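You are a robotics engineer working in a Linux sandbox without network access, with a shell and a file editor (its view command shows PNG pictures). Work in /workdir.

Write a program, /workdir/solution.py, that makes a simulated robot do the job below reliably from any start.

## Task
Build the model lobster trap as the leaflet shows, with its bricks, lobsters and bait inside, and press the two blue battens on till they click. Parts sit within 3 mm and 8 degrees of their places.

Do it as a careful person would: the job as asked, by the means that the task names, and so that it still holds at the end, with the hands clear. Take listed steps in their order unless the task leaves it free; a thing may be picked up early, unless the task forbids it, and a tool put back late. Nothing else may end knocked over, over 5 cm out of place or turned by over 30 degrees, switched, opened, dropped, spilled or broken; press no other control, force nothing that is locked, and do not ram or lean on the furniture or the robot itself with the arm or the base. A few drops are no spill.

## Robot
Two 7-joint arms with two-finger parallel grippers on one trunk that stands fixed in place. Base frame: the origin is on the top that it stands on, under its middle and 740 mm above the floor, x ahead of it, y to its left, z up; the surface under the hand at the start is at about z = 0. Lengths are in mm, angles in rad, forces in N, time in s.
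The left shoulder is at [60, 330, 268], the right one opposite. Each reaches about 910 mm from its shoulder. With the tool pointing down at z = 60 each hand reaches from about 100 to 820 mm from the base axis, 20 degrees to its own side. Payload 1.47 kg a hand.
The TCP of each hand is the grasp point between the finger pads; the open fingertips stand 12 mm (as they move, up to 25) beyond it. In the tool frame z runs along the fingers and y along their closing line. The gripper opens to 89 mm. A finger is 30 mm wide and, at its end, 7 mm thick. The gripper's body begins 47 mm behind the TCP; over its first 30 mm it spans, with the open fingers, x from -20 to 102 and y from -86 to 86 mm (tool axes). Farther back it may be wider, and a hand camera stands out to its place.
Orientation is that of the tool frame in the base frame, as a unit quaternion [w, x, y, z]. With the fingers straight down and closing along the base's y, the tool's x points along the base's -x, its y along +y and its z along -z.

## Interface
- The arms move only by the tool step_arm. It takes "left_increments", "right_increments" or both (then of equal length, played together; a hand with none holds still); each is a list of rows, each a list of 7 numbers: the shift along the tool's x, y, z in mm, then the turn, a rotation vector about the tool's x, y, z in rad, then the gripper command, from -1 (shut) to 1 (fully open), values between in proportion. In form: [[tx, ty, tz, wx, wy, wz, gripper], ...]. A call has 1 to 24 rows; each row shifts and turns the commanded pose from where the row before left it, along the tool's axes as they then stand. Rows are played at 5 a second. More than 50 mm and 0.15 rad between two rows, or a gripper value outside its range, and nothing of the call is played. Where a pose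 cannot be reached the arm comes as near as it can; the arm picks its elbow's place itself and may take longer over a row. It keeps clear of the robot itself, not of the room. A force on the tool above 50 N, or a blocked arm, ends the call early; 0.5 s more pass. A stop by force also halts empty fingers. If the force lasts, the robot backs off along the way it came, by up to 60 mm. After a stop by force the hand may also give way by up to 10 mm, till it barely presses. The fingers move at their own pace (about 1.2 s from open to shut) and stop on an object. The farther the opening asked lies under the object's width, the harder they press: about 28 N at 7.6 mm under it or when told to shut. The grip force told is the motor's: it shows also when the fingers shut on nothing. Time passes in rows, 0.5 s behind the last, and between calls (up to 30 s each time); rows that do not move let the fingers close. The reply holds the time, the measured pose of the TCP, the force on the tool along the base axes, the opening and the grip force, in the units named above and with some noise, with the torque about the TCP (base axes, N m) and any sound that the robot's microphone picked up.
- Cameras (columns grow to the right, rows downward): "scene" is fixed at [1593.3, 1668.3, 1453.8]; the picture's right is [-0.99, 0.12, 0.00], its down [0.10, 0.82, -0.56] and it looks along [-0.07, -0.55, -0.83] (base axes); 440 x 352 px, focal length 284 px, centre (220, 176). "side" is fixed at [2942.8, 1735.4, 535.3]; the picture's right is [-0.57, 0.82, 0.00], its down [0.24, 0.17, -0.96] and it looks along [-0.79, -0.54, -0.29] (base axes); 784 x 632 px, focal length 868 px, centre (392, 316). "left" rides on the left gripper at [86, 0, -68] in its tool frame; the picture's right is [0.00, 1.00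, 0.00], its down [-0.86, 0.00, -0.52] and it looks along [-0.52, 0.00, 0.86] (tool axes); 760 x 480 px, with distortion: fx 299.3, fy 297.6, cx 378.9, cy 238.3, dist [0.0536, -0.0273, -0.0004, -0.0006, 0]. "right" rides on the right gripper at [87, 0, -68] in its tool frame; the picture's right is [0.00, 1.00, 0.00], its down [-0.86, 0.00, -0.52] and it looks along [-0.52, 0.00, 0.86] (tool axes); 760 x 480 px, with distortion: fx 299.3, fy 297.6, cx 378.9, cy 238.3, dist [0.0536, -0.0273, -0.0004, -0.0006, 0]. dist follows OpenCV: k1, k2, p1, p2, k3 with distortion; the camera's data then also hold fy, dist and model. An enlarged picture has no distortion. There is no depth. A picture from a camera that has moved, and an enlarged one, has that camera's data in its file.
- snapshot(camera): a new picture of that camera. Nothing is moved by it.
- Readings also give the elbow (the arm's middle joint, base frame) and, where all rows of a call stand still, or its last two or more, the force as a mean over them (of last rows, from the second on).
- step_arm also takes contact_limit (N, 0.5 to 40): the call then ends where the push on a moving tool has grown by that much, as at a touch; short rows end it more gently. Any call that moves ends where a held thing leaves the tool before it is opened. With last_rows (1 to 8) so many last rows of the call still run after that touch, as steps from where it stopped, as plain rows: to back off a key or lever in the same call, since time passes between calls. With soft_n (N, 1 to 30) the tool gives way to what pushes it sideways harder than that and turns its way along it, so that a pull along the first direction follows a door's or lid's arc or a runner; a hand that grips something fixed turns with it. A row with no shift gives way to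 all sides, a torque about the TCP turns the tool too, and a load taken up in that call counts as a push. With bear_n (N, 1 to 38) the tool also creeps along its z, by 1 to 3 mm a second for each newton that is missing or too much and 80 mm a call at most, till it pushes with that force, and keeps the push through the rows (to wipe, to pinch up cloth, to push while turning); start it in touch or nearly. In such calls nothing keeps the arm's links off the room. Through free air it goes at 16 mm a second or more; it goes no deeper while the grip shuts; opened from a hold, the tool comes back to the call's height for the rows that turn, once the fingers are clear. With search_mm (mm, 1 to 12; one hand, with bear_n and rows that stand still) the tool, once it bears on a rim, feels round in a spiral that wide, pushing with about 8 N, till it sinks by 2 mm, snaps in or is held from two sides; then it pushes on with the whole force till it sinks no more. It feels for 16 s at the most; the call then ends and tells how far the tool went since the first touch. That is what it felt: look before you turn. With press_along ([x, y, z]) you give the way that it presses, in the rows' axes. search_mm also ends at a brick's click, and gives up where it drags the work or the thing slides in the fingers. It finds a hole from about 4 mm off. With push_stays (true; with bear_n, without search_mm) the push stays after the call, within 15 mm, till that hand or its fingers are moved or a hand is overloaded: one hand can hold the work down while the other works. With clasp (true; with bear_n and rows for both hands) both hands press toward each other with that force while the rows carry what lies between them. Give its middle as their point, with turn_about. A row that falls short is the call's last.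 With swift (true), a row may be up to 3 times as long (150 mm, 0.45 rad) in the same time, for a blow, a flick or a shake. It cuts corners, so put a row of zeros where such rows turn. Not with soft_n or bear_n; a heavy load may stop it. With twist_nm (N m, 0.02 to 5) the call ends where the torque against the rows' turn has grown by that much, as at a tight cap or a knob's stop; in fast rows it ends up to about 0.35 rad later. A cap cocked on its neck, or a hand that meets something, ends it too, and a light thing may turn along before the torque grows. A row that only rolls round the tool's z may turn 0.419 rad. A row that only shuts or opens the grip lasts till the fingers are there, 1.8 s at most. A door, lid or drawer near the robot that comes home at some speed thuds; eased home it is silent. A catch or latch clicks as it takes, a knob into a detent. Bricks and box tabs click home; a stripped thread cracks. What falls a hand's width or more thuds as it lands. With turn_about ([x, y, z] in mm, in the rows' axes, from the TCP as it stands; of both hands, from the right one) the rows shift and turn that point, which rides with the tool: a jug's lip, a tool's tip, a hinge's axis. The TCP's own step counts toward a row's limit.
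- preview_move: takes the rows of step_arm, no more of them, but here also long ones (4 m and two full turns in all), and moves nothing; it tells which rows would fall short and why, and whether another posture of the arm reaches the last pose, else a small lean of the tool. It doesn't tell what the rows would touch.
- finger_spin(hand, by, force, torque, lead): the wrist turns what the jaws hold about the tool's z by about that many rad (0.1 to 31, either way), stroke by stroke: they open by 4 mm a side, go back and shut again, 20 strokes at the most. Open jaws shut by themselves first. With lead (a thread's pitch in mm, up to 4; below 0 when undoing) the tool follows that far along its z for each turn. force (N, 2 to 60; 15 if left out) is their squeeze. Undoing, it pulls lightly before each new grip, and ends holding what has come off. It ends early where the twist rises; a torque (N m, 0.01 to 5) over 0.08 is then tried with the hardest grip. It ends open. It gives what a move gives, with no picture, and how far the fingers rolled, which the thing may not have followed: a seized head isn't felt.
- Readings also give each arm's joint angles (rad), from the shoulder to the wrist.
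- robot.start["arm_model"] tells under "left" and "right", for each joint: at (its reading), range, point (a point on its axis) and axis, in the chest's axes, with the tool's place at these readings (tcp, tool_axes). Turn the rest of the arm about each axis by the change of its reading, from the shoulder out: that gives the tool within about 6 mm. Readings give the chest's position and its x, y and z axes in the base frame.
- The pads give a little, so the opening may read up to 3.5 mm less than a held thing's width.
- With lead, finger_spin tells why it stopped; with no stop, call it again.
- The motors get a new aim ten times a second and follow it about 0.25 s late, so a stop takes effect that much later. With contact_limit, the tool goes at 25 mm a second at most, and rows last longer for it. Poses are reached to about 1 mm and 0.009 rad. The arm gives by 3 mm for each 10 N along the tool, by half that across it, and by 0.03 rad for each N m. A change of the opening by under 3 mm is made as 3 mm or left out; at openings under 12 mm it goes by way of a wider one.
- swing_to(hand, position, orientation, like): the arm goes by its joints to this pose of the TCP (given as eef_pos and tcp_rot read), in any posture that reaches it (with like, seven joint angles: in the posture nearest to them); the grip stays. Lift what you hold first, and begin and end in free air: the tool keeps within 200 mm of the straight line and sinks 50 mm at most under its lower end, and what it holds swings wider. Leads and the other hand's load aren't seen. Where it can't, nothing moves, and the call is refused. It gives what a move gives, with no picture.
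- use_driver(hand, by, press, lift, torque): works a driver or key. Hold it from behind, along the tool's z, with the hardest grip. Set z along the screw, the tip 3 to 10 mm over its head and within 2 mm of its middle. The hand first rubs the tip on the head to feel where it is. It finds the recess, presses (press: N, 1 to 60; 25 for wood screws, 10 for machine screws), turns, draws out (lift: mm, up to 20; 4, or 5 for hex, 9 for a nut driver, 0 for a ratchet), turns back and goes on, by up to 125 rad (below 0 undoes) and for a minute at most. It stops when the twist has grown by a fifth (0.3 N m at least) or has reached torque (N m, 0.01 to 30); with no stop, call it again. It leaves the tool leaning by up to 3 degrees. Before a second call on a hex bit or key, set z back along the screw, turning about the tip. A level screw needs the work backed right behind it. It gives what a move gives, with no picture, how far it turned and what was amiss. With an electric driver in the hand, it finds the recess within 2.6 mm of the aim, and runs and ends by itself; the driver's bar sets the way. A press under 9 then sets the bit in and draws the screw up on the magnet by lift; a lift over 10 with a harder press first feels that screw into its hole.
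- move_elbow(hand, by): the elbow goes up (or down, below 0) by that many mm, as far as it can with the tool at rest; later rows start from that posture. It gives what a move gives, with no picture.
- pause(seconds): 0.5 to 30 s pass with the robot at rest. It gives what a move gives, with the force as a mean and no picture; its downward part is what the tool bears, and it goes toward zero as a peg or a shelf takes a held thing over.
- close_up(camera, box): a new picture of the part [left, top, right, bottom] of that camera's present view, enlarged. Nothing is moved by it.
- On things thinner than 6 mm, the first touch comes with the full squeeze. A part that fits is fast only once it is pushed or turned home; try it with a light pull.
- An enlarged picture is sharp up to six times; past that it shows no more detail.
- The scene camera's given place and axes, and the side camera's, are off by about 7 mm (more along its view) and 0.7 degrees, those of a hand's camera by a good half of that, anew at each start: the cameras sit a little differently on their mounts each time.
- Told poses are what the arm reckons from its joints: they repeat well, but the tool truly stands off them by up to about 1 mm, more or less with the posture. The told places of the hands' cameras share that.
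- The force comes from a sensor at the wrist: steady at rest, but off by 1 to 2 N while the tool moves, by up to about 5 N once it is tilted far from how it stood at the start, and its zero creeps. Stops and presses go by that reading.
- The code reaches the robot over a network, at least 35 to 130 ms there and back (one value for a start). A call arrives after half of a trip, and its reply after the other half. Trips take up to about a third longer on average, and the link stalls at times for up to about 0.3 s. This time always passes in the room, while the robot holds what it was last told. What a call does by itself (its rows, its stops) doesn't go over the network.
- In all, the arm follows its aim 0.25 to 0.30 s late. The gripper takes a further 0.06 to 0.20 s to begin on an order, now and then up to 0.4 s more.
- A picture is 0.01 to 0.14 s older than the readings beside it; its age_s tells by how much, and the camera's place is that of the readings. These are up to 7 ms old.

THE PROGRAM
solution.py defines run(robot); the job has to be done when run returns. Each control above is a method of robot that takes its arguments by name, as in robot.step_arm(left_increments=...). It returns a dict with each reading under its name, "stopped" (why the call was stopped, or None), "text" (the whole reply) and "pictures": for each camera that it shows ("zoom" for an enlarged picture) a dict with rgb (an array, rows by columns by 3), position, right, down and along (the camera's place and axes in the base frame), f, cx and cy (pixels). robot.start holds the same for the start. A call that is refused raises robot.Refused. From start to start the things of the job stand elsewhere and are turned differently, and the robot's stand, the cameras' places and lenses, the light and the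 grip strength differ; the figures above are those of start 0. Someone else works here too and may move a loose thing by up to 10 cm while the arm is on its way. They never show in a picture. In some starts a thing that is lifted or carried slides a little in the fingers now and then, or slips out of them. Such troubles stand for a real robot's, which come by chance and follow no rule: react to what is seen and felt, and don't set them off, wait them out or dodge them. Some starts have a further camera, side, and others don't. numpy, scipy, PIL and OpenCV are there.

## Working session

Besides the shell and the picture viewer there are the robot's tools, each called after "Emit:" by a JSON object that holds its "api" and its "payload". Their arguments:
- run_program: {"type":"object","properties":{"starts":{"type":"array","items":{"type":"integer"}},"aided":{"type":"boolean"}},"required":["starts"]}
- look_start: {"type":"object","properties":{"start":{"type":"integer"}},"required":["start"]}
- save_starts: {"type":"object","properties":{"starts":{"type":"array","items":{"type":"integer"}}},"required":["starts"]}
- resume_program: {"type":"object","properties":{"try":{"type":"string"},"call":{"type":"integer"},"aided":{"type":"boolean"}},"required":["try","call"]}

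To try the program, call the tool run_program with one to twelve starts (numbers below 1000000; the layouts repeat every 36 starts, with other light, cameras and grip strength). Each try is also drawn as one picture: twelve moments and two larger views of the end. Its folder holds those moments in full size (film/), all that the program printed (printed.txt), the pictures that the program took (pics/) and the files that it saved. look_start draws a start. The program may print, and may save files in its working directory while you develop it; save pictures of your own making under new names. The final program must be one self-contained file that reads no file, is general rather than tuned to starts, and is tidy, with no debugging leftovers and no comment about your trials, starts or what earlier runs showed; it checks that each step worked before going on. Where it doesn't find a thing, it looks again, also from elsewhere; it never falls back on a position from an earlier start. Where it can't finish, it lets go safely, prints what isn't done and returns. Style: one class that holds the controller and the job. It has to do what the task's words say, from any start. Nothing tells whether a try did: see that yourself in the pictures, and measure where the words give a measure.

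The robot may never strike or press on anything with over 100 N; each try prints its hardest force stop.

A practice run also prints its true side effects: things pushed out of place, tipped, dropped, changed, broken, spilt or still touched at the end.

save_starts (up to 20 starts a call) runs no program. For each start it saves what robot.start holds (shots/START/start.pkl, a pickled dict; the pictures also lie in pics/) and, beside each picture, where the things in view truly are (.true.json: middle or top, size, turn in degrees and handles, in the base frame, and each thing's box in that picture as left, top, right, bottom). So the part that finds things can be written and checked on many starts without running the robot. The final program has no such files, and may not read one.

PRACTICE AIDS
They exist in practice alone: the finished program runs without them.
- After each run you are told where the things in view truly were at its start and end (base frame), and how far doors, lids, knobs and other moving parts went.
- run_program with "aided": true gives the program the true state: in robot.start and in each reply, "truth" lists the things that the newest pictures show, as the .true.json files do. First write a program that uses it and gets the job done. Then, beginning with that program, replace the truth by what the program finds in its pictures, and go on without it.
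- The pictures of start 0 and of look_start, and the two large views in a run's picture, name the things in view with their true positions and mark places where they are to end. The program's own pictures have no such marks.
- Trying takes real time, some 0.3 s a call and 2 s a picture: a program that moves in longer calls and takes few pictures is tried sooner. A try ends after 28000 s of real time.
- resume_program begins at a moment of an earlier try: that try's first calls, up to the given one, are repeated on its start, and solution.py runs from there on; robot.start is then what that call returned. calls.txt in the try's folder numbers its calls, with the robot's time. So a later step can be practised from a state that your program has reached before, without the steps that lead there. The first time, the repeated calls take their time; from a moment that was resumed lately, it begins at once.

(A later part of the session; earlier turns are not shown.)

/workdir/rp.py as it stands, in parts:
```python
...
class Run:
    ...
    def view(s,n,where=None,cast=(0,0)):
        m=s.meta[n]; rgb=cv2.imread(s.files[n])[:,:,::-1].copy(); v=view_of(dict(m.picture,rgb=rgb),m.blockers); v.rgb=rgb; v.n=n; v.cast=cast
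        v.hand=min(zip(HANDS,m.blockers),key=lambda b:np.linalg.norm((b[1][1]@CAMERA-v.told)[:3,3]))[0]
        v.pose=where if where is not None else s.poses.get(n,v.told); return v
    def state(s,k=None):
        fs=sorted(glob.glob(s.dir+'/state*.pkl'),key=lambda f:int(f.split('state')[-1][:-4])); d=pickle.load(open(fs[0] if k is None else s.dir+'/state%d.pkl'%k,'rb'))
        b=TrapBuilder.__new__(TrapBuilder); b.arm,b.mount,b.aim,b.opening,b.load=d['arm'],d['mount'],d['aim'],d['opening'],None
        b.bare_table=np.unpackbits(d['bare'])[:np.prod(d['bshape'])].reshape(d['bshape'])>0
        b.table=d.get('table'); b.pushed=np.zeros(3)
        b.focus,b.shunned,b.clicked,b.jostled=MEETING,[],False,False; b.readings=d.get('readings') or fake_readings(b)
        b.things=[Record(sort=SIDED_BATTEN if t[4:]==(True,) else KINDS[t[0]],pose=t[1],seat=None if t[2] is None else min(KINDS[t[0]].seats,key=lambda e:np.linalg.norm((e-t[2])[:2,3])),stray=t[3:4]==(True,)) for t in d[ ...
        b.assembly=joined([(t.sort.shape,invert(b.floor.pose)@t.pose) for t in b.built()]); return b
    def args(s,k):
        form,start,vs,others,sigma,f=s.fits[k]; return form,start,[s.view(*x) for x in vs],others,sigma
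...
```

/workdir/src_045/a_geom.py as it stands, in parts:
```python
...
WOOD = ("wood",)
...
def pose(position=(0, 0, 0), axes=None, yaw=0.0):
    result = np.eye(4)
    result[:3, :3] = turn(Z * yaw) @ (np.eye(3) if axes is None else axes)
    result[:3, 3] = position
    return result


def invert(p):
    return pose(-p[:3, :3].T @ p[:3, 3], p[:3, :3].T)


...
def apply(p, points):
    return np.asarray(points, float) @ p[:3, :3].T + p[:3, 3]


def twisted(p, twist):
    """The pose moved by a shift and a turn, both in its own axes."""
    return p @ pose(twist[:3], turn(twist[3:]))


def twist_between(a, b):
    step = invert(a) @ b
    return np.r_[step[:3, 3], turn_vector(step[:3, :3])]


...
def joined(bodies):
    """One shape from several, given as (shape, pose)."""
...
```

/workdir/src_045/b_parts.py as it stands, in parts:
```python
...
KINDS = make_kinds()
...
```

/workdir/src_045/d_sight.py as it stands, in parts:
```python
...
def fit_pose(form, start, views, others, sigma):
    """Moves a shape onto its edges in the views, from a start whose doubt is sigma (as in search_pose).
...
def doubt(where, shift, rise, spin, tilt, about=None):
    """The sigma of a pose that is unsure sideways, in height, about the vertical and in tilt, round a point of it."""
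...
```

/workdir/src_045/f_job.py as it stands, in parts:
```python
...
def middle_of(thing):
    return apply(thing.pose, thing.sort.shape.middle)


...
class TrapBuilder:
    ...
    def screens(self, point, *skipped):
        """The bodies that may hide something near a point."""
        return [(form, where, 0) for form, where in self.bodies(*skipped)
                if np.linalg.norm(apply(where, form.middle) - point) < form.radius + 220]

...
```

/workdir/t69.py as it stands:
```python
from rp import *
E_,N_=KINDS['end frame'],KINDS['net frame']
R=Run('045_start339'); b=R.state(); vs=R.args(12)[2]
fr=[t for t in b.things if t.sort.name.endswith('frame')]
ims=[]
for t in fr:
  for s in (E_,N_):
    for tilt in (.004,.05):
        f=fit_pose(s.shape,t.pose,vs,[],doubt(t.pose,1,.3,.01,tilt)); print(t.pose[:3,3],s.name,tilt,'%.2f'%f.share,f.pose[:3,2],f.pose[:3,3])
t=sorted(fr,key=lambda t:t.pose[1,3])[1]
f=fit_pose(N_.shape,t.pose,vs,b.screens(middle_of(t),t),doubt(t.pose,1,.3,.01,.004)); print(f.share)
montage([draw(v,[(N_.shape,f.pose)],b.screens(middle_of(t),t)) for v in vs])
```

View /workdir/v/a.png

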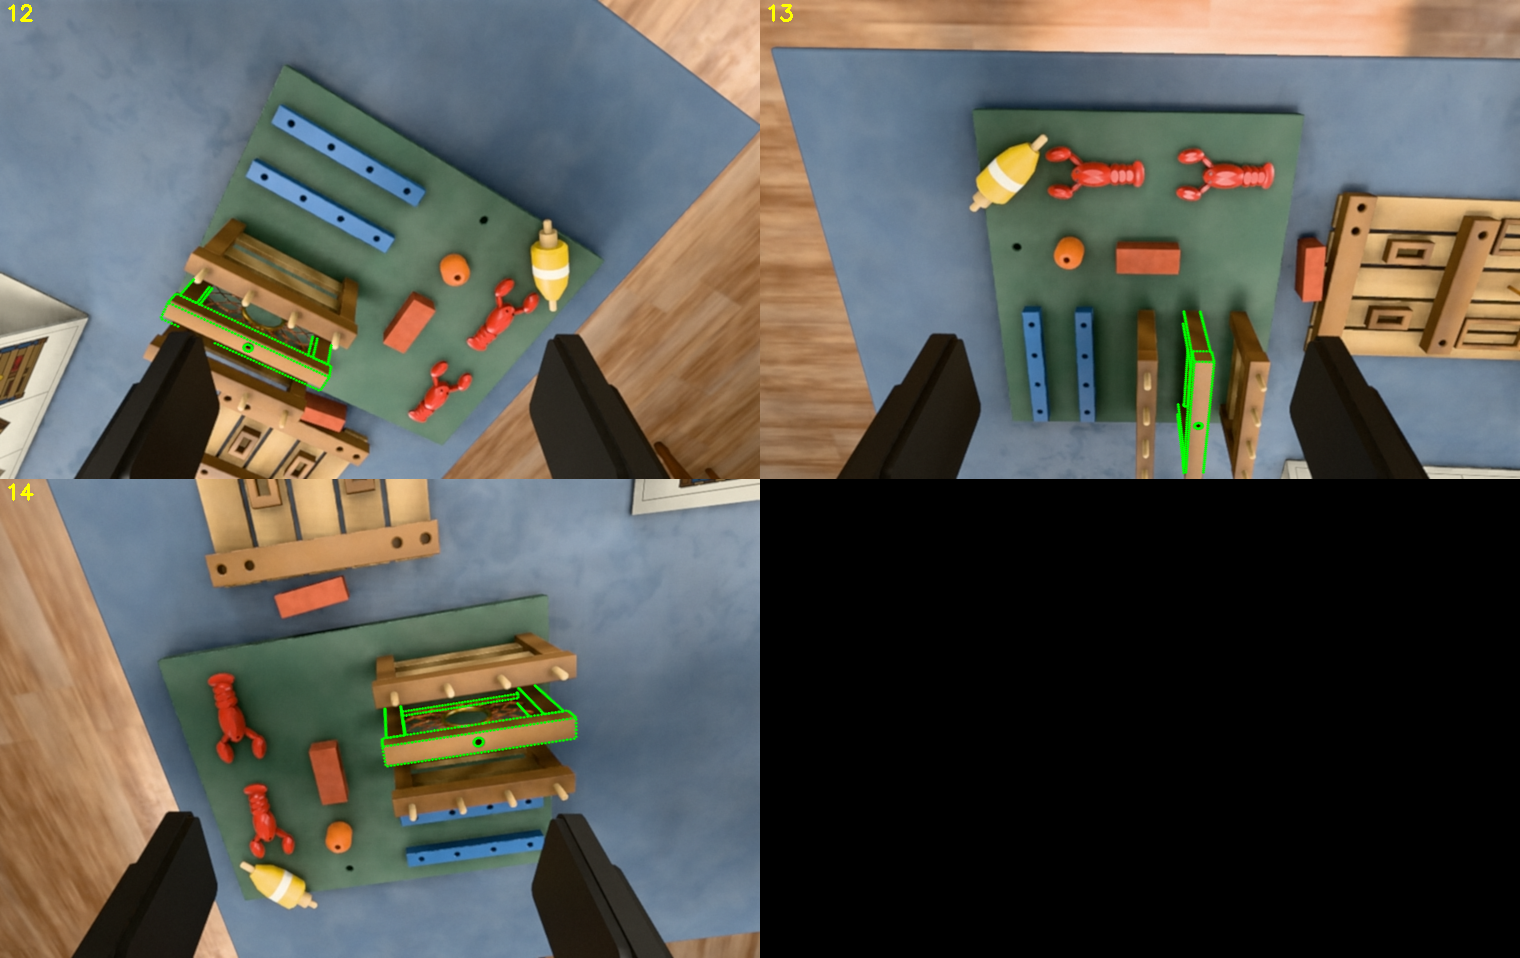

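```bash
cd /workdir && sed -n 1,76p runs/045_start339/log.txt | cut -c1-210; cat >> t69.py <<'E'
for t in b.things:
    if np.linalg.norm(middle_of(t)-[540,370,0])<230:
        o=[]
        for v in vs:
            f=fit_pose(t.sort.shape,t.pose,[v],b.screens(middle_of(t),t),doubt(t.pose,1.5,.01,.001,.001)); o+=['%.2f'%f.share,(f.pose-t.pose)[:2,3]]
        print(t.sort.name,t.pose[:3,3],*o)
E
python t69.py | tail -13
```

```text
0 0 1 0  survey
1 2 1 2   > step l 7  [367.7 280.9 372.2] e [0.3 0.3 0.3] F [-0.1  0.3 -0.4] g 88.7 q3 -0.34 q7 -2.77 L9329 
2 4 1 4   > step r 8  [462.   -8.6 372.4] e [0.6 0.3 0. ] F [-0.4 -0.2 -0.3] g 88.7 q3 0.19 q7 -2.45 L9314 
2 4 1 4   swing left [405.92 335.88 398.43]
3 6 1 6    > step l 6  [367.8 281.  372.2] e [-0.1  0.1  0. ] F [-0.3  0.3 -0.1] g 88.7 q3 -0.34 q7 -2.77 L9329 
4 7 1 7    > step l 2  [367.8 281.  372.2] e [-0.1  0.1  0. ] F [-0.1  0.1 -0.2] g 88.7 q3 -0.34 q7 -2.77 L9329 
5 14 1 13    > swin l 0  [406.2 335.9 398. ] e [-38.5  54.9 -25.7] F [0.  0.1 0.1] g 88.7 q3 0.07 q7 2.58 L9296 
5 14 1 13   swing right [ 405.92 -335.88  398.43]
6 16 1 16    > step r 6  [462.1  -8.8 372.3] e [-0.1 -0.2  0.1] F [-0.3 -0.4 -0.5] g 88.7 q3 0.19 q7 -2.45 L9314 
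7 17 1 17    > step r 2  [462.1  -8.8 372.3] e [-0.1 -0.2  0.1] F [-0.4 -0.4 -0.3] g 88.7 q3 0.19 q7 -2.45 L9314 
8 23 1 22    > swin r 0  [ 405.7 -335.7  398.4] e [  56.4 -326.9  -26.1] F [ 0.3  0.9 -0.6] g 88.7 q3 0.01 q7 2.60 L9296 
9 25 1 24   > step l 6  [406.2 336.  398.2] e [-0.2  0.3  0.2] F [-0.1  0.   0. ] g 88.7 q3 0.07 q7 2.58 L9296 
11 29 1 31   > step l 16  [557.5 369.4 398.2] e [-0.1  0.1  0.2] F [ 0.  -0.1  0. ] g 88.7 q3 -0.01 q7 1.12 L9305 
13 33 1 36   > step l 17  [599.6 212.7 398.2] e [-0.  -0.2  0.2] F [-0.2  0.6  0. ] g 88.7 q3 0.06 q7 -0.37 L9311 
15 37 1 40   > step l 17  [442.5 170.9 398.4] e [-0.3  0.2 -0. ] F [ 0.2  0.4 -0.1] g 88.7 q3 0.04 q7 -1.87 L9299 
16 37 1 41   park left
17 41 1 44    > step l 14  [380.3 520.4 380.2] e [-0.4 -0.3 -0.2] F [-0.1 -0.1  0. ] g 88.7 q3 -0.36 q7 -1.98 L9309 
18 43 1 46   > step r 6  [ 405.8 -335.6  398.4] e [-0.1  0.3  0. ] F [ 0.5  0.9 -0.6] g 88.7 q3 0.01 q7 2.60 L9296 
20 47 1 50   > step r 16  [ 557.5 -369.5  398. ] e [-0.1 -0.   0.4] F [ 0.1  0.6 -0.9] g 88.7 q3 -0.09 q7 1.12 L9305 
22 51 1 54   > step r 17  [ 599.7 -212.8  398.6] e [ 0.1  0.3 -0.1] F [-0.8 -1.2  0. ] g 88.7 q3 -0.01 q7 -0.37 L9311 
24 55 1 60   > step r 17  [ 442.6 -170.5  398.4] e [0. 0. 0.] F [-1.2 -1.3  0.1] g 88.7 q3 -0.01 q7 -1.86 L9299 
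25 55 2 60   park right
26 58 2 64    > step r 14  [ 380.6 -520.4  380.6] e [-0.4  0.6 -0.6] F [-0.3 -0.3 -0.3] g 88.7 q3 -0.36 q7 -1.99 L9309 
26 58 6 77   locate #0 floor [0, 1, 2, 3, 4, 5, 6, 7] 0.53/0.99[523.  56.  23.]
26 58 7 81   mount [ 0.83 -4.66 -2.34 -0.08  3.62 -6.05] [-2.99 -1.35  1.2   0.47  3.42  5.42] [525.11  55.61  23.  ] [ 0.04 -0.04] [ 0.06 -0.06]
26 58 11 96   locate #1 leaflet [0, 1, 2, 3, 4, 5, 6, 7] 0.86/0.71[177. -24. 136.] 0.63/0.74[177. -24. 135.]
26 58 15 115   locate #2 tray [0, 1, 2, 3, 4, 5, 6, 7] 0.75/0.81[520. 365.   9.] 0.72/0.70[ 523. -228.    9.]
26 58 15 115   inspect [525.11  55.61  23.  ] 160 2 
27 77 15 131    > step l 19  [514.1  -4.1 196.6] e [0.4 0.5 0.2] F [ 0.1  0.2 -0.3] g 88.7 q3 0.22 q7 -1.20 L65 
29 82 15 136    > step l 24  [555.5 107.7 196.3] e [-0.   0.3  0.4] F [-0.1  0.3  0.2] g 88.7 q3 -0.18 q7 1.58 L74 
30 83 15 137    > step l 2  [555.4 107.6 196.2] e [-0.2  0.2  0.5] F [ 0.   0.3 -0.1] g 88.7 q3 -0.18 q7 1.58 L74 
31 83 15 138   inspect [525.11  55.61  23.  ] 160 2 
31 83 16 139    park left False 
32 88 16 143     > step l 17  [379.3 519.4 380.3] e [-0.2 -0.9 -0.3] F [-0.2  0.2 -0.2] g 88.7 q3 -0.58 q7 1.79 L90 
33 88 16 144     > move l 0 19.419376700321322 [379.3 519.4 380.2] e [-0.2 -0.9 -0.2] F [ 0.2  0.3 -0.3] g 88.7 q3 -0.45 q7 1.72 L82 
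33 88 16 144    swing right [461.8   74.4  344.37] 0.0
34 91 16 146     > step r 6  [ 380.7 -520.1  380.5] e [-0.1  0.7 -0.5] F [-0.5 -0.3 -0.6] g 88.7 q3 -0.36 q7 -1.99 L36 
35 92 16 146     > step r 2  [ 380.7 -520.1  380.5] e [-0.1  0.7 -0.5] F [-0.5 -0.5 -0.6] g 88.7 q3 -0.36 q7 -1.99 L36 
36 93 16 148     > swin r 0  [460.4  75.9 343.9] e [595.4  84.   36.4] F [-0.9 -0.6 -0.1] g 88.7 q3 0.04 q7 -1.37 L33 
37 96 16 150    > step r 9  [495.3 107.8 197.2] e [-0.1  0.3 -0.5] F [-0.9 -0.5  0. ] g 88.7 q3 0.06 q7 -1.40 L24 
39 101 16 156    > step r 24  [571.8  17.  196.9] e [ 0.3 -0.4 -0.1] F [ 0.1  0.2 -0.6] g 88.7 q3 -0.55 q7 1.23 L28 
40 102 16 157    > step r 2  [571.7  17.1 197. ] e [ 0.2 -0.4 -0.2] F [-0.2  0.  -0.5] g 88.7 q3 -0.55 q7 1.23 L28 
41 103 16 158    > move r 0 17.503735522375564 [571.7  17.  197. ] e [ 0.3 -0.4 -0.2] F [-0.3  0.1 -0.6] g 88.7 q3 -0.47 q7 1.26 L30 
42 103 18 167   mount [ 0.57 -5.05 -3.04 -0.69  4.1  -6.44] [-3.34 -0.75  2.17  1.38  3.99  5.11] [525.1   55.07  23.  ] [ 0.04 -0.04] [ 0.06 -0.06]
42 103 19 168   inspect [519.6  364.77   8.79] 230
43 108 19 172    > step l 9  [458.9 468.2 293.8] e [ 0.5 -0.9  0.1] F [-0.1  0.8 -0.9] g 88.7 q3 -0.33 q7 1.93 L76 
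45 113 19 177    > step l 21  [638.4 364.7 293.7] e [-0.6  0.1 -0. ] F [ 0.   0.3 -0.4] g 88.7 q3 -0.22 q7 -0.09 L63 
47 118 19 180    > step l 18  [498.3 247.3 294.1] e [ 0.   0.6 -0.3] F [ 0.   0.4 -0.4] g 88.7 q3 -0.07 q7 -1.67 L76 
48 118 19 181   inspect [ 523.33 -228.29    8.9 ] 230
49 121 19 184    > step r 15  [ 502.  -345.6  294.3] e [-0.1  0.6 -0.4] F [ 0.3  0.4 -1. ] g 88.7 q3 -0.73 q7 1.91 L61 
51 126 19 189    > step r 21  [ 635.2 -188.1  293.7] e [-0.6  0.5  0.1] F [-1.1 -0.6 -0.2] g 88.7 q3 -0.59 q7 -0.24 L34 
52 127 19 190    > move r 0 13.252034935951428 [ 635.2 -188.1  293.7] e [-0.6  0.5  0.1] F [-1.2 -0.6 -0.4] g 88.7 q3 -0.59 q7 -0.24 L34 
54 132 19 194    > step r 18  [ 463.5 -124.9  294. ] e [ 0.  -0.1 -0.1] F [-0.9 -0.5  0. ] g 88.7 q3 -0.37 q7 -1.72 L56 
55 132 20 200   locate #3 bead [12, 13, 14] 0.76/1.00[565. 426.  30.] 0.18/1.00[741. 403.  14.]
55 132 21 202   locate #4 bead [15, 16, 17] 0.09/0.87[ 736. -158.   14.] 0.08/0.05[498.  91.  32.]
55 132 24 219   locate #5 lobster [12, 13, 14] 0.76/1.00[635. 401.  19.] 0.72/1.00[635. 290.  18.]
55 132 25 225   locate  lobster [15, 16, 17] 
55 132 31 264   locate #6 brick [12, 13, 14] 0.78/1.00[560. 355.  24.] 0.60/0.97[543. 200.   9.]
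55 132 33 279   locate #7 brick [15, 16, 17] 0.16/0.00[577. -10.  12.] 0.13/0.00[ 557. -326.   27.] 0.13/0.00[ 559. -128.   24.]
55 132 35 290   locate #8 side panel [12, 13, 14] 0.25/0.87[731. 425.  52.] 0.17/0.44[488. 240.  52.]
55 132 37 301   locate #9 side panel [15, 16, 17] 0.83/0.75[ 432. -228.   52.] 0.71/0.87[ 382. -228.   52.] 0.11/0.89[ 730. -295.   52.]
55 132 38 309   locate #10 end frame [12, 13, 14] 0.66/0.95[435. 265.  60.] 0.46/0.93[435. 310.  60.] 0.44/0.97[435. 355.  60.]
55 132 39 317   locate #11 end frame [15, 16, 17] 0.31/0.66[ 434. -172.   61.] 0.29/0.62[ 387. -279.   61.]
55 132 40 322   locate #12 net frame [12, 13, 14] 0.53/0.96[435. 355.  53.] 0.47/0.89[435. 265.  53.]
55 132 41 328   locate #13 net frame [15, 16, 17] 0.23/0.58[ 382. -236.   53.] 0.21/0.38[ 437. -277.   53.]
55 132 43 340   locate #14 lath [12, 13, 14] 0.18/0.76[738. 295.  30.] 0.16/0.99[738. 509.  30.] 0.12/0.73[409. 260.  30.]
55 132 45 354   locate #15 lath [15, 16, 17] 0.92/1.00[ 490. -229.   30.] 0.87/1.00[ 627. -229.   30.] 0.85/1.00[ 536. -229.   30.] 0.77/1.00[ 582. -229.   30.] 0.32/0.90[ 378. -233.   30.]
55 132 49 380   locate #16 buoy [12, 13, 14] 0.81/1.00[636. 473.  31.]
55 132 53 401   locate #17 buoy [15, 16, 17] 0.43/0.94[ 370. -155.   18.]
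55 132 61 434   locate #18 batten [12, 13, 14] 0.87/1.00[434. 466.  22.] 0.75/0.76[434. 416.  22.]
55 132 63 442   locate #19 batten [15, 16, 17] 0.15/0.00[ 374. -211.   11.] 0.13/0.00[ 536. -168.   26.] 0.11/0.00[ 376. -186.   23.]
55 132 64 445   locate #20 end frame [12, 13, 14] 0.48/0.93[435. 310.  61.]
55 132 65 449   locate #21 end frame [15, 16, 17] 0.25/0.54[ 387. -274.   61.] 0.18/0.48[ 437. -222.   61.]
55 132 67 455   locate #22 tray [12, 13, 14] 0.62/0.99[519. 365.   9.]
55 132 69 458   locate #23 tray [15, 16, 17] 0.89/0.88[ 523. -229.    9.]
55 132 69 458  STATE 55 rss 313
0.4814184672203259
batten [434.23 466.17  26.94] 0.96 [0.37 0.27] 0.91 [-0.9  -0.46] 0.85 [0.01 0.73]
buoy [612.22 498.59  30.95] 0.85 [0.02 0.4 ] 0.75 [-0.11 -0.56] 0.82 [-0.01 -0.04]
brick [559.67 355.33  33.29] 0.86 [0.01 0.51] 0.90 [-0.   -0.34] 0.86 [0.19 0.22]
lobster [634.99 400.88  15.75] 0.72 [-0.13  0.31] 0.80 [ 0.03 -0.5 ] 0.75 [0.05 0.29]
bead [564.74 425.74  16.08] 0.71 [0.15 0.42] 0.78 [-0.   -0.55] 0.77 [-0.05  0.04]
lobster [635.18 290.34  15.29] 0.72 [-0.55  0.6 ] 0.81 [-0.07 -0.52] 0.74 [0.27 0.63]
batten [434.03 416.3   17.17] 0.94 [0.42 0.23] 0.88 [-0.68 -0.69] 0.86 [0.12 0.27]
end frame [434.55 264.82  17.47] 0.70 [-0.3   2.79] 0.79 [0.7  0.29] 0.85 [-0.09 -0.16]
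brick [541.85 209.25   9.67] 0.89 [-0.49  1.61] 0.85 [-0.2  -0.84] 0.89 [0.18 0.13]
net frame [434.72 355.1   17.63] 0.64 [-0.43  2.04] 0.94 [0.64 0.06] 0.76 [-0.25 -0.74]
end frame [434.6  310.23  17.53] 0.51 [0.25 2.34] 0.52 [0.39 0.07] 0.57 [-0.06 -0.67]
tray [519.16 364.6   -0.29] 0.77 [-0.41  2.85] 0.76 [1.56 0.29] 0.91 [ 0.18 -0.31]
```

```bash
cd /workdir && for r in runs/04[345]_* runs/034_*; do echo -n "${r#*/} "; grep -m1 "locate.*lobster" $r/log.txt | sed 's/.*lobster//' | cut -c14-70 | tr '\n' ' '; grep -m1 "locate.*bead" $r/log.txt | sed 's/.*bead//' | cut -c14-41| tr '\n' ' '; grep "mount" $r/log.txt | sed -n 2p | sed 's/.*mount//' | cut -c1-42; done; sed -n 425,445p src/f_job.py; sed -n 628,660p src/d_sight.py
```

```text
043_start310  0.76/1.00[616. 414.  21.] 0.70/1.00[624. 304.  21.]  0.82/1.00[544. 434.  31.] 0  [-3.23 -3.06  3.71 -0.64  6.06  4.87] [ 0
043_start311  0.78/1.00[306. 308.  21.] 0.73/1.00[384. 230.  21.]  0.84/0.97[239. 276.  32.] 0  [-4.66 -1.81 -2.78 -7.53  1.19 -2.91] [-3
043_start312  0.80/1.00[624. 310.  21.] 0.75/1.00[630. 200.  21.]  0.84/1.00[553. 331.  32.]  [-0.21 -3.39  4.8  -0.09 -5.   -0.05] [ 0
043_start313  0.74/1.00[633. 351.  21.] 0.73/1.00[634. 241.  21.]  0.85/1.00[582. 229.  32.]  [ 1.13 -6.72 -2.26  8.41 -8.41  8.2 ] [ 0
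043_start314    0.13/0.02[ 538. -347.   29.  [2.1  1.36 3.69 0.09 1.58 4.16] [-1.3  -4
043_start315  0.75/1.00[619. 186.  21.] 0.74/1.00[620. 296.  21.]  0.77/0.99[563. 307.  32.] 0  [ 2.66 -1.43 -5.79 -3.09  0.83  5.87] [ 1
043_start316  0.78/1.00[627. 299.  21.] 0.74/1.00[623. 190.  21.]  0.74/0.94[539. 315.  32.] 0  [-1.16 -4.51 -0.91 -4.18  5.11  3.47] [ 5
043_start317  0.80/1.00[635. 301.  21.] 0.77/1.00[635. 191.  21.]  0.85/1.00[541. 318.  32.] 0  [-2.87 -0.18 -2.61 -3.24 -1.    0.87] [-2
043_start318  0.80/1.00[626. 303.  21.] 0.77/1.00[629. 193.  21.]  0.80/0.99[571. 355.  32.] 0  [-1.5  -3.93 -3.96  1.03  0.36  6.73] [-6
043_start319  0.78/1.00[635. 291.  21.] 0.77/1.00[635. 401.  21.]  0.80/0.77[565. 426.  32.] 0  [ 3.8  -1.22  0.49  1.48  0.11  1.21] [ -
043_start320  0.82/0.99[620. 292.  21.] 0.80/1.00[620. 402.  21.]  0.88/0.99[540. 427.  32.]  [ -0.82  -2.14   5.01  -6.22 -10.58   3.2
043_start321  0.79/1.00[635. 301.  21.] 0.76/1.00[635. 191.  21.]  0.81/1.00[543. 326.  32.]  [-0.71  2.28 -2.07  2.23  3.69 -0.59] [-5
044_start322  0.75/1.00[626. 282.  21.] 0.74/1.00[632. 392.  20.]  0.79/1.00[564. 420.  32.]  [ 0.52 -2.63 -3.88 -1.76 -1.91  2.42] [-4
044_start323  0.81/1.00[635. 250.  21.] 0.76/0.99[635. 140.  21.]  0.89/0.99[573. 182.  32.]  [ 1.16  1.09 10.56  0.67 -0.8   2.74] [-1
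044_start324  0.76/1.00[633. 400.  20.] 0.75/0.99[633. 291.  21.]  0.71/0.70[563. 425.  32.] 0  [-3.62 -1.18 -2.6  -3.24 -4.86 -1.07] [-1
044_start325    0.14/0.04[ 535. -366.   27.  [ 2.09 -2.09  3.6  -0.42 -0.34  1.7 ] [-1
044_start326  0.80/1.00[638. 292.  21.] 0.77/1.00[632. 182.  21.]  0.80/0.99[558. 331.  32.] 0  [ 4.62  0.48  2.46 -3.   -2.1   2.42] [-0
044_start327  0.77/1.00[309. 308.  21.] 0.75/1.00[386. 230.  21.]  0.80/0.99[242. 276.  31.]  [ 2.38 -5.31 -4.07  3.66 -2.54 -3.22] [ -
044_start328  0.78/1.00[634. 290.  20.] 0.78/1.00[635. 401.  20.]  0.87/1.00[561. 414.  32.]  [ 6.09 -3.76  5.34 -5.44 -1.46 -0.07] [-1
044_start329  0.74/1.00[636. 241.  21.] 0.73/1.00[636. 351.  21.]  0.77/0.87[553. 408.  32.]  [-6.63 -3.31  3.9   0.48 -2.08 -7.45] [-3
044_start330  0.81/1.00[636. 400.  21.] 0.78/1.00[635. 290.  21.]  0.83/1.00[540. 455.  32.]  [ 1.76 -0.17 -0.36 -0.3  -6.06  4.82] [ 0
044_start331  0.76/1.00[629. 394.  21.] 0.74/1.00[623. 284.  21.]  0.79/1.00[561. 422.  32.]  [-1.8   0.51 -5.06  3.67  2.22 -7.62] [-0
044_start332  0.79/1.00[634. 199.  21.] 0.77/1.00[634.  90.  21.]  0.80/1.00[564. 224.  32.]  [-2.1  -5.04  1.54  3.25 -3.53  0.6 ] [-0
044_start333  0.80/1.00[625. 312.  21.] 0.80/1.00[616. 421.  21.]  0.88/1.00[529. 433.  32.]  [ 0.69 -2.48 -0.81 -2.45 -4.28 -5.55] [-1
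045_start334  0.78/0.99[612. 184.  21.] 0.77/1.00[617. 294.  21.]  0.79/0.98[548. 322.  32.]  [-2.79 -0.26 -2.87 -1.13  5.02  5.16] [-2
045_start335  0.81/1.00[634. 403.  21.] 0.80/1.00[634. 293.  21.]  0.87/0.99[564. 427.  32.]  [-0.4  -1.49 -1.16 -0.64  1.    6.01] [-0
045_start336  0.82/1.00[638. 301.  21.] 0.79/0.92[640. 191.  21.]  0.91/0.99[581. 349.  32.] 0  [-2.02 -1.1  -1.82 -1.79  5.1  -1.42] [-1
045_start337  0.76/1.00[635. 290.  21.] 0.74/1.00[635. 400.  21.]  0.78/1.00[543. 419.  32.] 0  [-0.16 -5.66 -2.76 -0.17  4.97  8.31] [-3
045_start338  0.75/1.00[635. 400.  21.] 0.74/1.00[635. 289.  21.]  0.82/0.99[531. 427.  32.] 0  [ 4.94 -6.25  6.46  5.79 -1.28 10.97] [-3
045_start339  0.76/1.00[635. 401.  19.] 0.72/1.00[635. 290.  18.]  0.76/1.00[565. 426.  30.] 0  [ 0.57 -5.05 -3.04 -0.69  4.1  -6.44] [-3
045_start340  0.81/1.00[635. 300.  21.] 0.75/1.00[635. 190.  21.]  0.81/1.00[565. 324.  32.]  [-0.13 -0.69  4.5  -3.11  1.73 -5.81] [-4
045_start341  0.78/1.00[626. 303.  21.] 0.78/1.00[619. 413.  21.]  0.83/1.00[548. 433.  32.] 0  [-3.4  -1.75 -5.21  1.57 -3.2   0.53] [ 2
045_start342  0.78/1.00[637. 307.  20.] 0.76/1.00[643. 197.  21.]  0.80/0.97[566. 328.  32.] 0  [-3.89 -2.73  6.08 -0.56 -2.97 -1.35] [-3
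045_start343  0.82/1.00[645. 292.  21.] 0.79/1.00[641. 182.  21.]  0.89/0.99[547. 306.  32.]  [ 1.89 -4.25  3.21  1.2   1.4  -6.19] [-1
045_start344  0.83/1.00[635. 350.  19.] 0.79/1.00[635. 240.  19.]  0.91/0.99[565. 375.  32.]  [ 3.96  2.43 -2.05  0.89  0.91  1.54] [-1
045_start345  0.77/1.00[634. 201.  21.] 0.74/0.98[634.  91.  21.]  0.87/1.00[575. 236.  32.] 0  [ 0.96  0.46 -0.86  0.62 -1.94  3.39] [ 0
034_start217  0.80/1.00[602. 397.  21.] 0.75/0.99[603. 287.  21.]  0.82/0.99[508. 396.  32.]  [ 3.43 -0.18  0.78 -2.07  0.5  -2.52] [-2
034_start218  0.79/1.00[637. 292.  21.] 0.77/0.99[631. 183.  21.]  0.85/0.99[557. 332.  32.] 0  [-2.73 -5.25 -2.35  2.44 -4.26 -4.02] [ 1
034_start219    0.10/0.00[ 841. -225.   29.  [ 0.99  1.04  8.39 -2.75 -3.47 -0.29] [-0
034_start222  0.80/1.00[634. 291.  21.] 0.80/1.00[634. 401.  21.]  0.88/0.99[539. 455.  32.]  [-3.55 -1.85 -1.68 -6.16 -2.42  2.69] [-2
034_start225  0.80/1.00[626. 312.  21.] 0.80/1.00[616. 421.  21.]  0.91/0.99[530. 433.  32.]  [-1.55 -4.52  4.98  0.28  3.2  -5.66] [ 2
034_start226  0.83/1.00[616. 295.  21.] 0.79/1.00[611. 185.  21.]  0.90/1.00[547. 322.  32.]  [ 2.79 -0.7  -3.16 -1.82  1.08 -5.62] [-1
034_start231  0.78/1.00[635. 401.  21.] 0.76/1.00[635. 291.  21.]  0.81/1.00[565. 426.  32.]  [-1.7  -4.85 -0.44 -2.01 -4.51 -0.52] [0.
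034_start233  0.70/1.00[625. 303.  21.] 0.70/1.00[618. 413.  21.]  0.67/0.82[547. 433.  32.]  [ 1.71 -6.52  0.48  4.07 10.3  -0.88] [-1
034_start237  0.23/0.69[ 556. -751.   21.]  0.08/0.00[ 590. -534.   32.  [ 0.16 -3.41  0.24  5.1   1.64  1.84] [-0
034_start238  0.75/1.00[614. 415.  20.] 0.75/1.00[622. 305.  21.]  0.85/0.99[543. 434.  32.] 0  [-3.91  3.45  6.57  7.    7.4  -5.09] [-2
034_start239  0.77/1.00[306. 308.  21.] 0.73/1.00[384. 231.  21.]  0.85/0.99[240. 276.  32.]  [-1.66 -5.53  3.34  4.93  2.25 -3.99] [-7
034_start248    0.07/0.00[ 534. -368.   32.  [-3.51 -1.25 -3.48  1.93 -3.84 -4.3 ] [ 0
            self.park(hand)
        return views

    def calibrate(self, views):
        """Learns from views of the floor how the two cameras sit on their mounts."""
        form, where, sights = self.assembly, self.floor.pose, []
        for view in views:
            others = self.screens(where[:3, 3], *self.built())
            fit = fit_pose(form, where, [view], others, doubt(where, 6, 0.5, 0.012, 0.002))
            fit = fit_pose(form, fit.pose, [view], others, doubt(where, 1.5, 2, 0.004, 0.006))
            if fit.count > 200 and fit.share > 0.4:
                fit.pose = view.told @ invert(view.pose) @ fit.pose
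                sights.append((view.hand, view.told, fit))
        if len({hand for hand, _, _ in sights}) < 2:
            raise Setback("the cameras don't both show the trap's floor")
        self.mount, where = mount_errors(sights, where)
        self.move_floor(where)
        for view in views:
            view.pose = twisted(view.told, self.mount[view.hand])

    def inset(self, point):

def mount_errors(sights, floor):
    """The twists by which the two cameras sit off their told places, and the floor's pose.

    Sights are (hand, told camera pose, the floor's fit in that picture). Each arm may stand a little off as a whole.
    """
    weights = []
    for _, told, fit in sights:
        step = invert(fit.pose) @ told
        carry = np.block([[step[:3, :3], np.cross(step[:3, 3], step[:3, :3].T).T], [np.zeros((3, 3)), step[:3, :3]]])
        wobble = carry * np.repeat([0.4, 0.0008], 3)
        spread = np.linalg.inv(fit.evidence + np.eye(6) * 1e-4) + wobble @ wobble.T
        weights.append(np.linalg.cholesky(np.linalg.inv(spread)).T)

    def unpacked(values):
        mounts, offsets = values[3:].reshape(2, 2, 6) * np.repeat([1, 0.002], 3)
        place = twisted(floor, np.r_[values[:2], 0, 0, 0, values[2] / 200])
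        return dict(zip(HANDS, 8 * mounts)), place, dict(zip(HANDS, offsets))

    def misses(values):
        mounts, place, offsets = unpacked(values)
        seen = (told @ invert(twisted(told, mounts[hand])) @ twisted(place, offsets[hand]) for hand, told, _ in sights)
        rows = [weight @ twist_between(fit.pose, where) for (_, _, fit), weight, where in zip(sights, weights, seen)]
        return np.concatenate(rows + [values[3:]])

    return unpacked(least_squares(misses, np.zeros(27), loss="soft_l1").x)[:2]
```

```bash
cd /workdir && cat > t70.py <<'E'
from rp import *
R=Run('045_start339'); b=R.state()
K=KINDS; q=np.pi/2
bs=[(K['lobster'].shape,pose((635,290,18),yaw=q)),(K['lobster'].shape,pose((635,400,18),yaw=q)),(K['bead'].shape,pose((565,425,18))),(K['brick'].shape,pose((560,355,18),yaw=q)),
(K['end frame'].shape,pose((435,265,18))),(K['end frame'].shape,pose((435,355,18))),(K['net frame'].shape,pose((435,310,18))),(K['tray'].shape,next(t.pose for t in b.things if t.sort.name=='tray' and t.pose[1,3]>0))]
form=joined(bs[:-1]); form.colours=('wood','lobster','brick','bead')+tuple(WOOD)
for v in R.args(12)[2]:
    f=fit_pose(form,pose(),[v],[],doubt(pose(),2,2,.01,.01,form.middle))
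    true=invert(f.pose)@v.pose
    print(v.n,'%.2f'%f.share,apply(f.pose,form.middle)-form.middle,twist_between(v.pose,true)*[1,1,1,1e3,1e3,1e3],R.meta[v.n].picture.get('age_s'),v.f)
for v in R.args(0)[2]+[R.view(n) for n in (8,9,10,11)]:
    v.pose=twisted(v.told,b.mount[v.hand]); w=b.floor.pose
    f=fit_pose(b.assembly,w,[v],[],doubt(w,1.5,2,.004,.006))
    print(v.n,v.hand,'%.2f'%f.share,f.count,twist_between(w,f.pose)*[1,1,1,1e3,1e3,1e3],R.meta[v.n].picture.get('age_s'),v.f)
E
python t70.py
```

```text
12 0.77 [-0.46  1.13 -2.22] [ 0.6   0.43 -1.25 -4.01 -2.49 -1.87] 0.103 425.3
13 0.79 [ 0.32  0.08 -0.56] [-0.   -0.   -0.29 -1.37  0.24  0.21] 0.119 424.1
14 0.82 [-0.53  0.13 -1.38] [-1.21  1.71 -1.44  3.4   1.89  0.24] 0.124 431.4
0 left 0.81 886 [ 0.15 -0.22 -0.3   0.58  0.66 -1.08] 0.114 287.2
1 left 0.82 1117 [-0.1   0.03  0.14  0.48  1.34  0.63] 0.106 287.2
2 left 0.82 1333 [-0.12 -0.17 -0.03 -1.29  0.02  1.02] 0.125 287.2
3 left 0.83 1347 [ 0.06 -0.09  0.56  0.05 -1.55 -0.1 ] 0.121 287.2
4 right 0.74 448 [-0.    0.27 -0.01 -0.25 -0.91 -0.16] 0.116 287.2
5 right 0.84 895 [ 0.31  0.27 -0.08  0.64 -1.64  1.32] 0.113 287.2
6 right 0.84 1342 [ 0.28  0.23 -0.1   0.13 -0.97 -0.02] 0.118 287.2
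7 right 0.83 1360 [ 0.42 -0.13 -0.45 -0.41 -2.24  0.03] 0.124 287.2
8 left 0.83 1342 [-0.08 -0.29 -0.2  -0.94  0.7   0.01] 0.116 431.5
9 left 0.83 1303 [-0.11 -0.12  0.07 -0.68 -0.15 -0.55] 0.123 424.1
10 right 0.81 1302 [-0.21  0.15  0.28 -0.07  1.21  0.01] 0.113 425.3
11 right 0.84 1297 [-0.02  0.2   0.3   0.71  0.25 -0.33] 0.13 431.4
```

```bash
cd /workdir && grep -n "standing_doubt\|self.refit(\|^SEEN\|SURE =\|, SURE" src/*.py | head -20; sed -n 272,286p src/d_sight.py; tail -8 src/b_parts.py; cat t39.sh; sed -n 1,40p t39.py
```

```text
src/d_sight.py:387:def standing_doubt(sort, where, shift, loose):
src/d_sight.py:448:        flat = fit_pose(sort.shape, start, views, others, standing_doubt(sort, start, 1.5, False))
src/d_sight.py:477:        fit = fit_pose(form, where, views, others, standing_doubt(sort, where, shift, loose))
src/f_job.py:10:GONE, SEEN, SURE = 0.55, 0.7, 0.85
src/f_job.py:525:                if not (self.refind(thing, views) if thing.stray else self.refit(thing, views, 2))]
src/f_job.py:561:                       standing_doubt(thing.sort, thing.pose, shift, False))
src/f_job.py:797:            if not self.refit(thing, [self.look(hand, corners_of(thing, 25))], shift) or \
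def doubt(where, shift, rise, spin, tilt, about=None):
    """The sigma of a pose that is unsure sideways, in height, about the vertical and in tilt, round a point of it."""
    back = where[:3, :3].T
    sigma = np.zeros((6, 6))
    sigma[:3, :3], sigma[3:, 3:] = back * (shift, shift, rise), back * (tilt, tilt, spin)
    if about is not None:
        sigma[:3, 3:] = np.cross(about, sigma[3:, 3:].T).T
    return sigma


# ---------------------------------------------------------------- finding shapes on the table

CELL = 2.5


             [grip(Y, 16, ((-64, 64), middle, (0, 10)), far), edgewise(0, 10, 64, 16), by_the_end(136, 16, 10)], 7))}


KINDS = make_kinds()
# a batten looks the same from both faces, but clicks only with one of them up
SIDED_BATTEN = Record(**{**vars(KINDS["batten"]), "flips": half_turns(KINDS["batten"].shape, [Z])})
# in the order of the leaflet's steps
PARTS = ("bead", "lobster", "brick", "side panel", "end frame", "net frame", "lath", "buoy", "batten")
cd /workdir; export OPENBLAS_NUM_THREADS=1; python t39.py 0 2 > v/f0.txt 2>&1 & python t39.py 1 2 > v/f1.txt 2>&1; wait; cat v/f0.txt v/f1.txt | sort > v/fall.txt; grep -v "ok$\|none$" v/fall.txt | sed 's/  */ /g'; echo ok $(grep -c "ok$" v/fall.txt) none $(grep -c "none$" v/fall.txt)
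"regression set for locate_fallen: t39.py part nparts"
from rp import *
import re
from acc import NAMES
def cases():
    out=[]
    for d in sorted(glob.glob('runs/01[459]_start*')+glob.glob('runs/0[23]*_start*')):
        if not glob.glob('keep/'+d[5:]): continue
        L=[l for l in open(d+'/log.txt') if re.search(r' fallen ',l)]
        if not L or not glob.glob(d+'/truth*.pkl'): continue
        R=Run(d[5:]); npos=nneg=0
        for l in L:
            m=re.search(r'fallen (?:#(\d+))? ([a-z ]+) \[([\d, ]+)\]',l); name=m[2]; k=int(m[1]) if m[1] else max([k for k,r in enumerate(R.fits) if [x[0] for x in r[2]]==eval('['+m[3]+']') and np.shape(r[4])[1:]==(2,)],default=9999)
            if k>=len(R.fits): continue
            form,start,vs,others,area,f=R.fits[k]; tr={}
            if not isinstance(area,np.ndarray) or area.ndim!=2: continue
            for n,*_ in vs:
                try:
                    for t in pickle.load(open(d+'/truth%d.pkl'%n,'rb')):
                        if t['name']==NAMES.get(name,name) and 'centre' in t: tr[tuple(t['centre'])]=1
                except FileNotFoundError: pass
            known=[apply(w,fm.middle) for fm,w,*_ in others if fm.corners.shape==form.corners.shape and np.allclose(fm.corners,form.corners,atol=2)]
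            want=[c for c in tr if all(np.linalg.norm(c-q)>12 for q in known) and cv2.pointPolygonTest(np.float32(area),c[:2],True)>0 and c[2]>-20]
            if want and npos<8: npos+=1; out.append((d[5:],k,name,want))
            elif not want and nneg<2 and name!='batten': nneg+=1; out.append((d[5:],k,name,want))
    return out
if __name__=='__main__':
    import os
    if not os.path.exists('v/cases.pkl'): pickle.dump(cases(),open('v/cases.pkl','wb'))
    C=pickle.load(open('v/cases.pkl','rb')); Rs={}
    if len(sys.argv)==1: print(len(C)); sys.exit()
    for run,k,name,want in C[int(sys.argv[1])::int(sys.argv[2])]:
        if run not in Rs: Rs={run:Run(run)}
        _,start,vs,others,area=Rs[run].args(k); sort=KINDS[name]; t=time.process_time()
        others=[(next((s.shape for s in KINDS.values() if s.shape.corners.shape==f.corners.shape and np.allclose(s.shape.corners,f.corners,atol=2)),f),w,g) for f,w,g in others]
        r=locate_fallen(sort,vs,area,others); t=time.process_time()-t
        err=min([np.linalg.norm(apply(r[0].pose,sort.shape.middle)-c) for c in want],default=999) if r else 999; g=grade(r[0]) if r else 0
        print(run,k,name,'want',np.array(want).ravel().round(),'got',apply(r[0].pose,sort.shape.middle).round() if r else '','g %.2f %.1fs fresh %.2f'%(g,t,0),'FALSE' if g>.775 and err>8 else 'MISS' if want and not(err<=8 and g>.775) else 'ok' if want else 'none',flush=True)
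```

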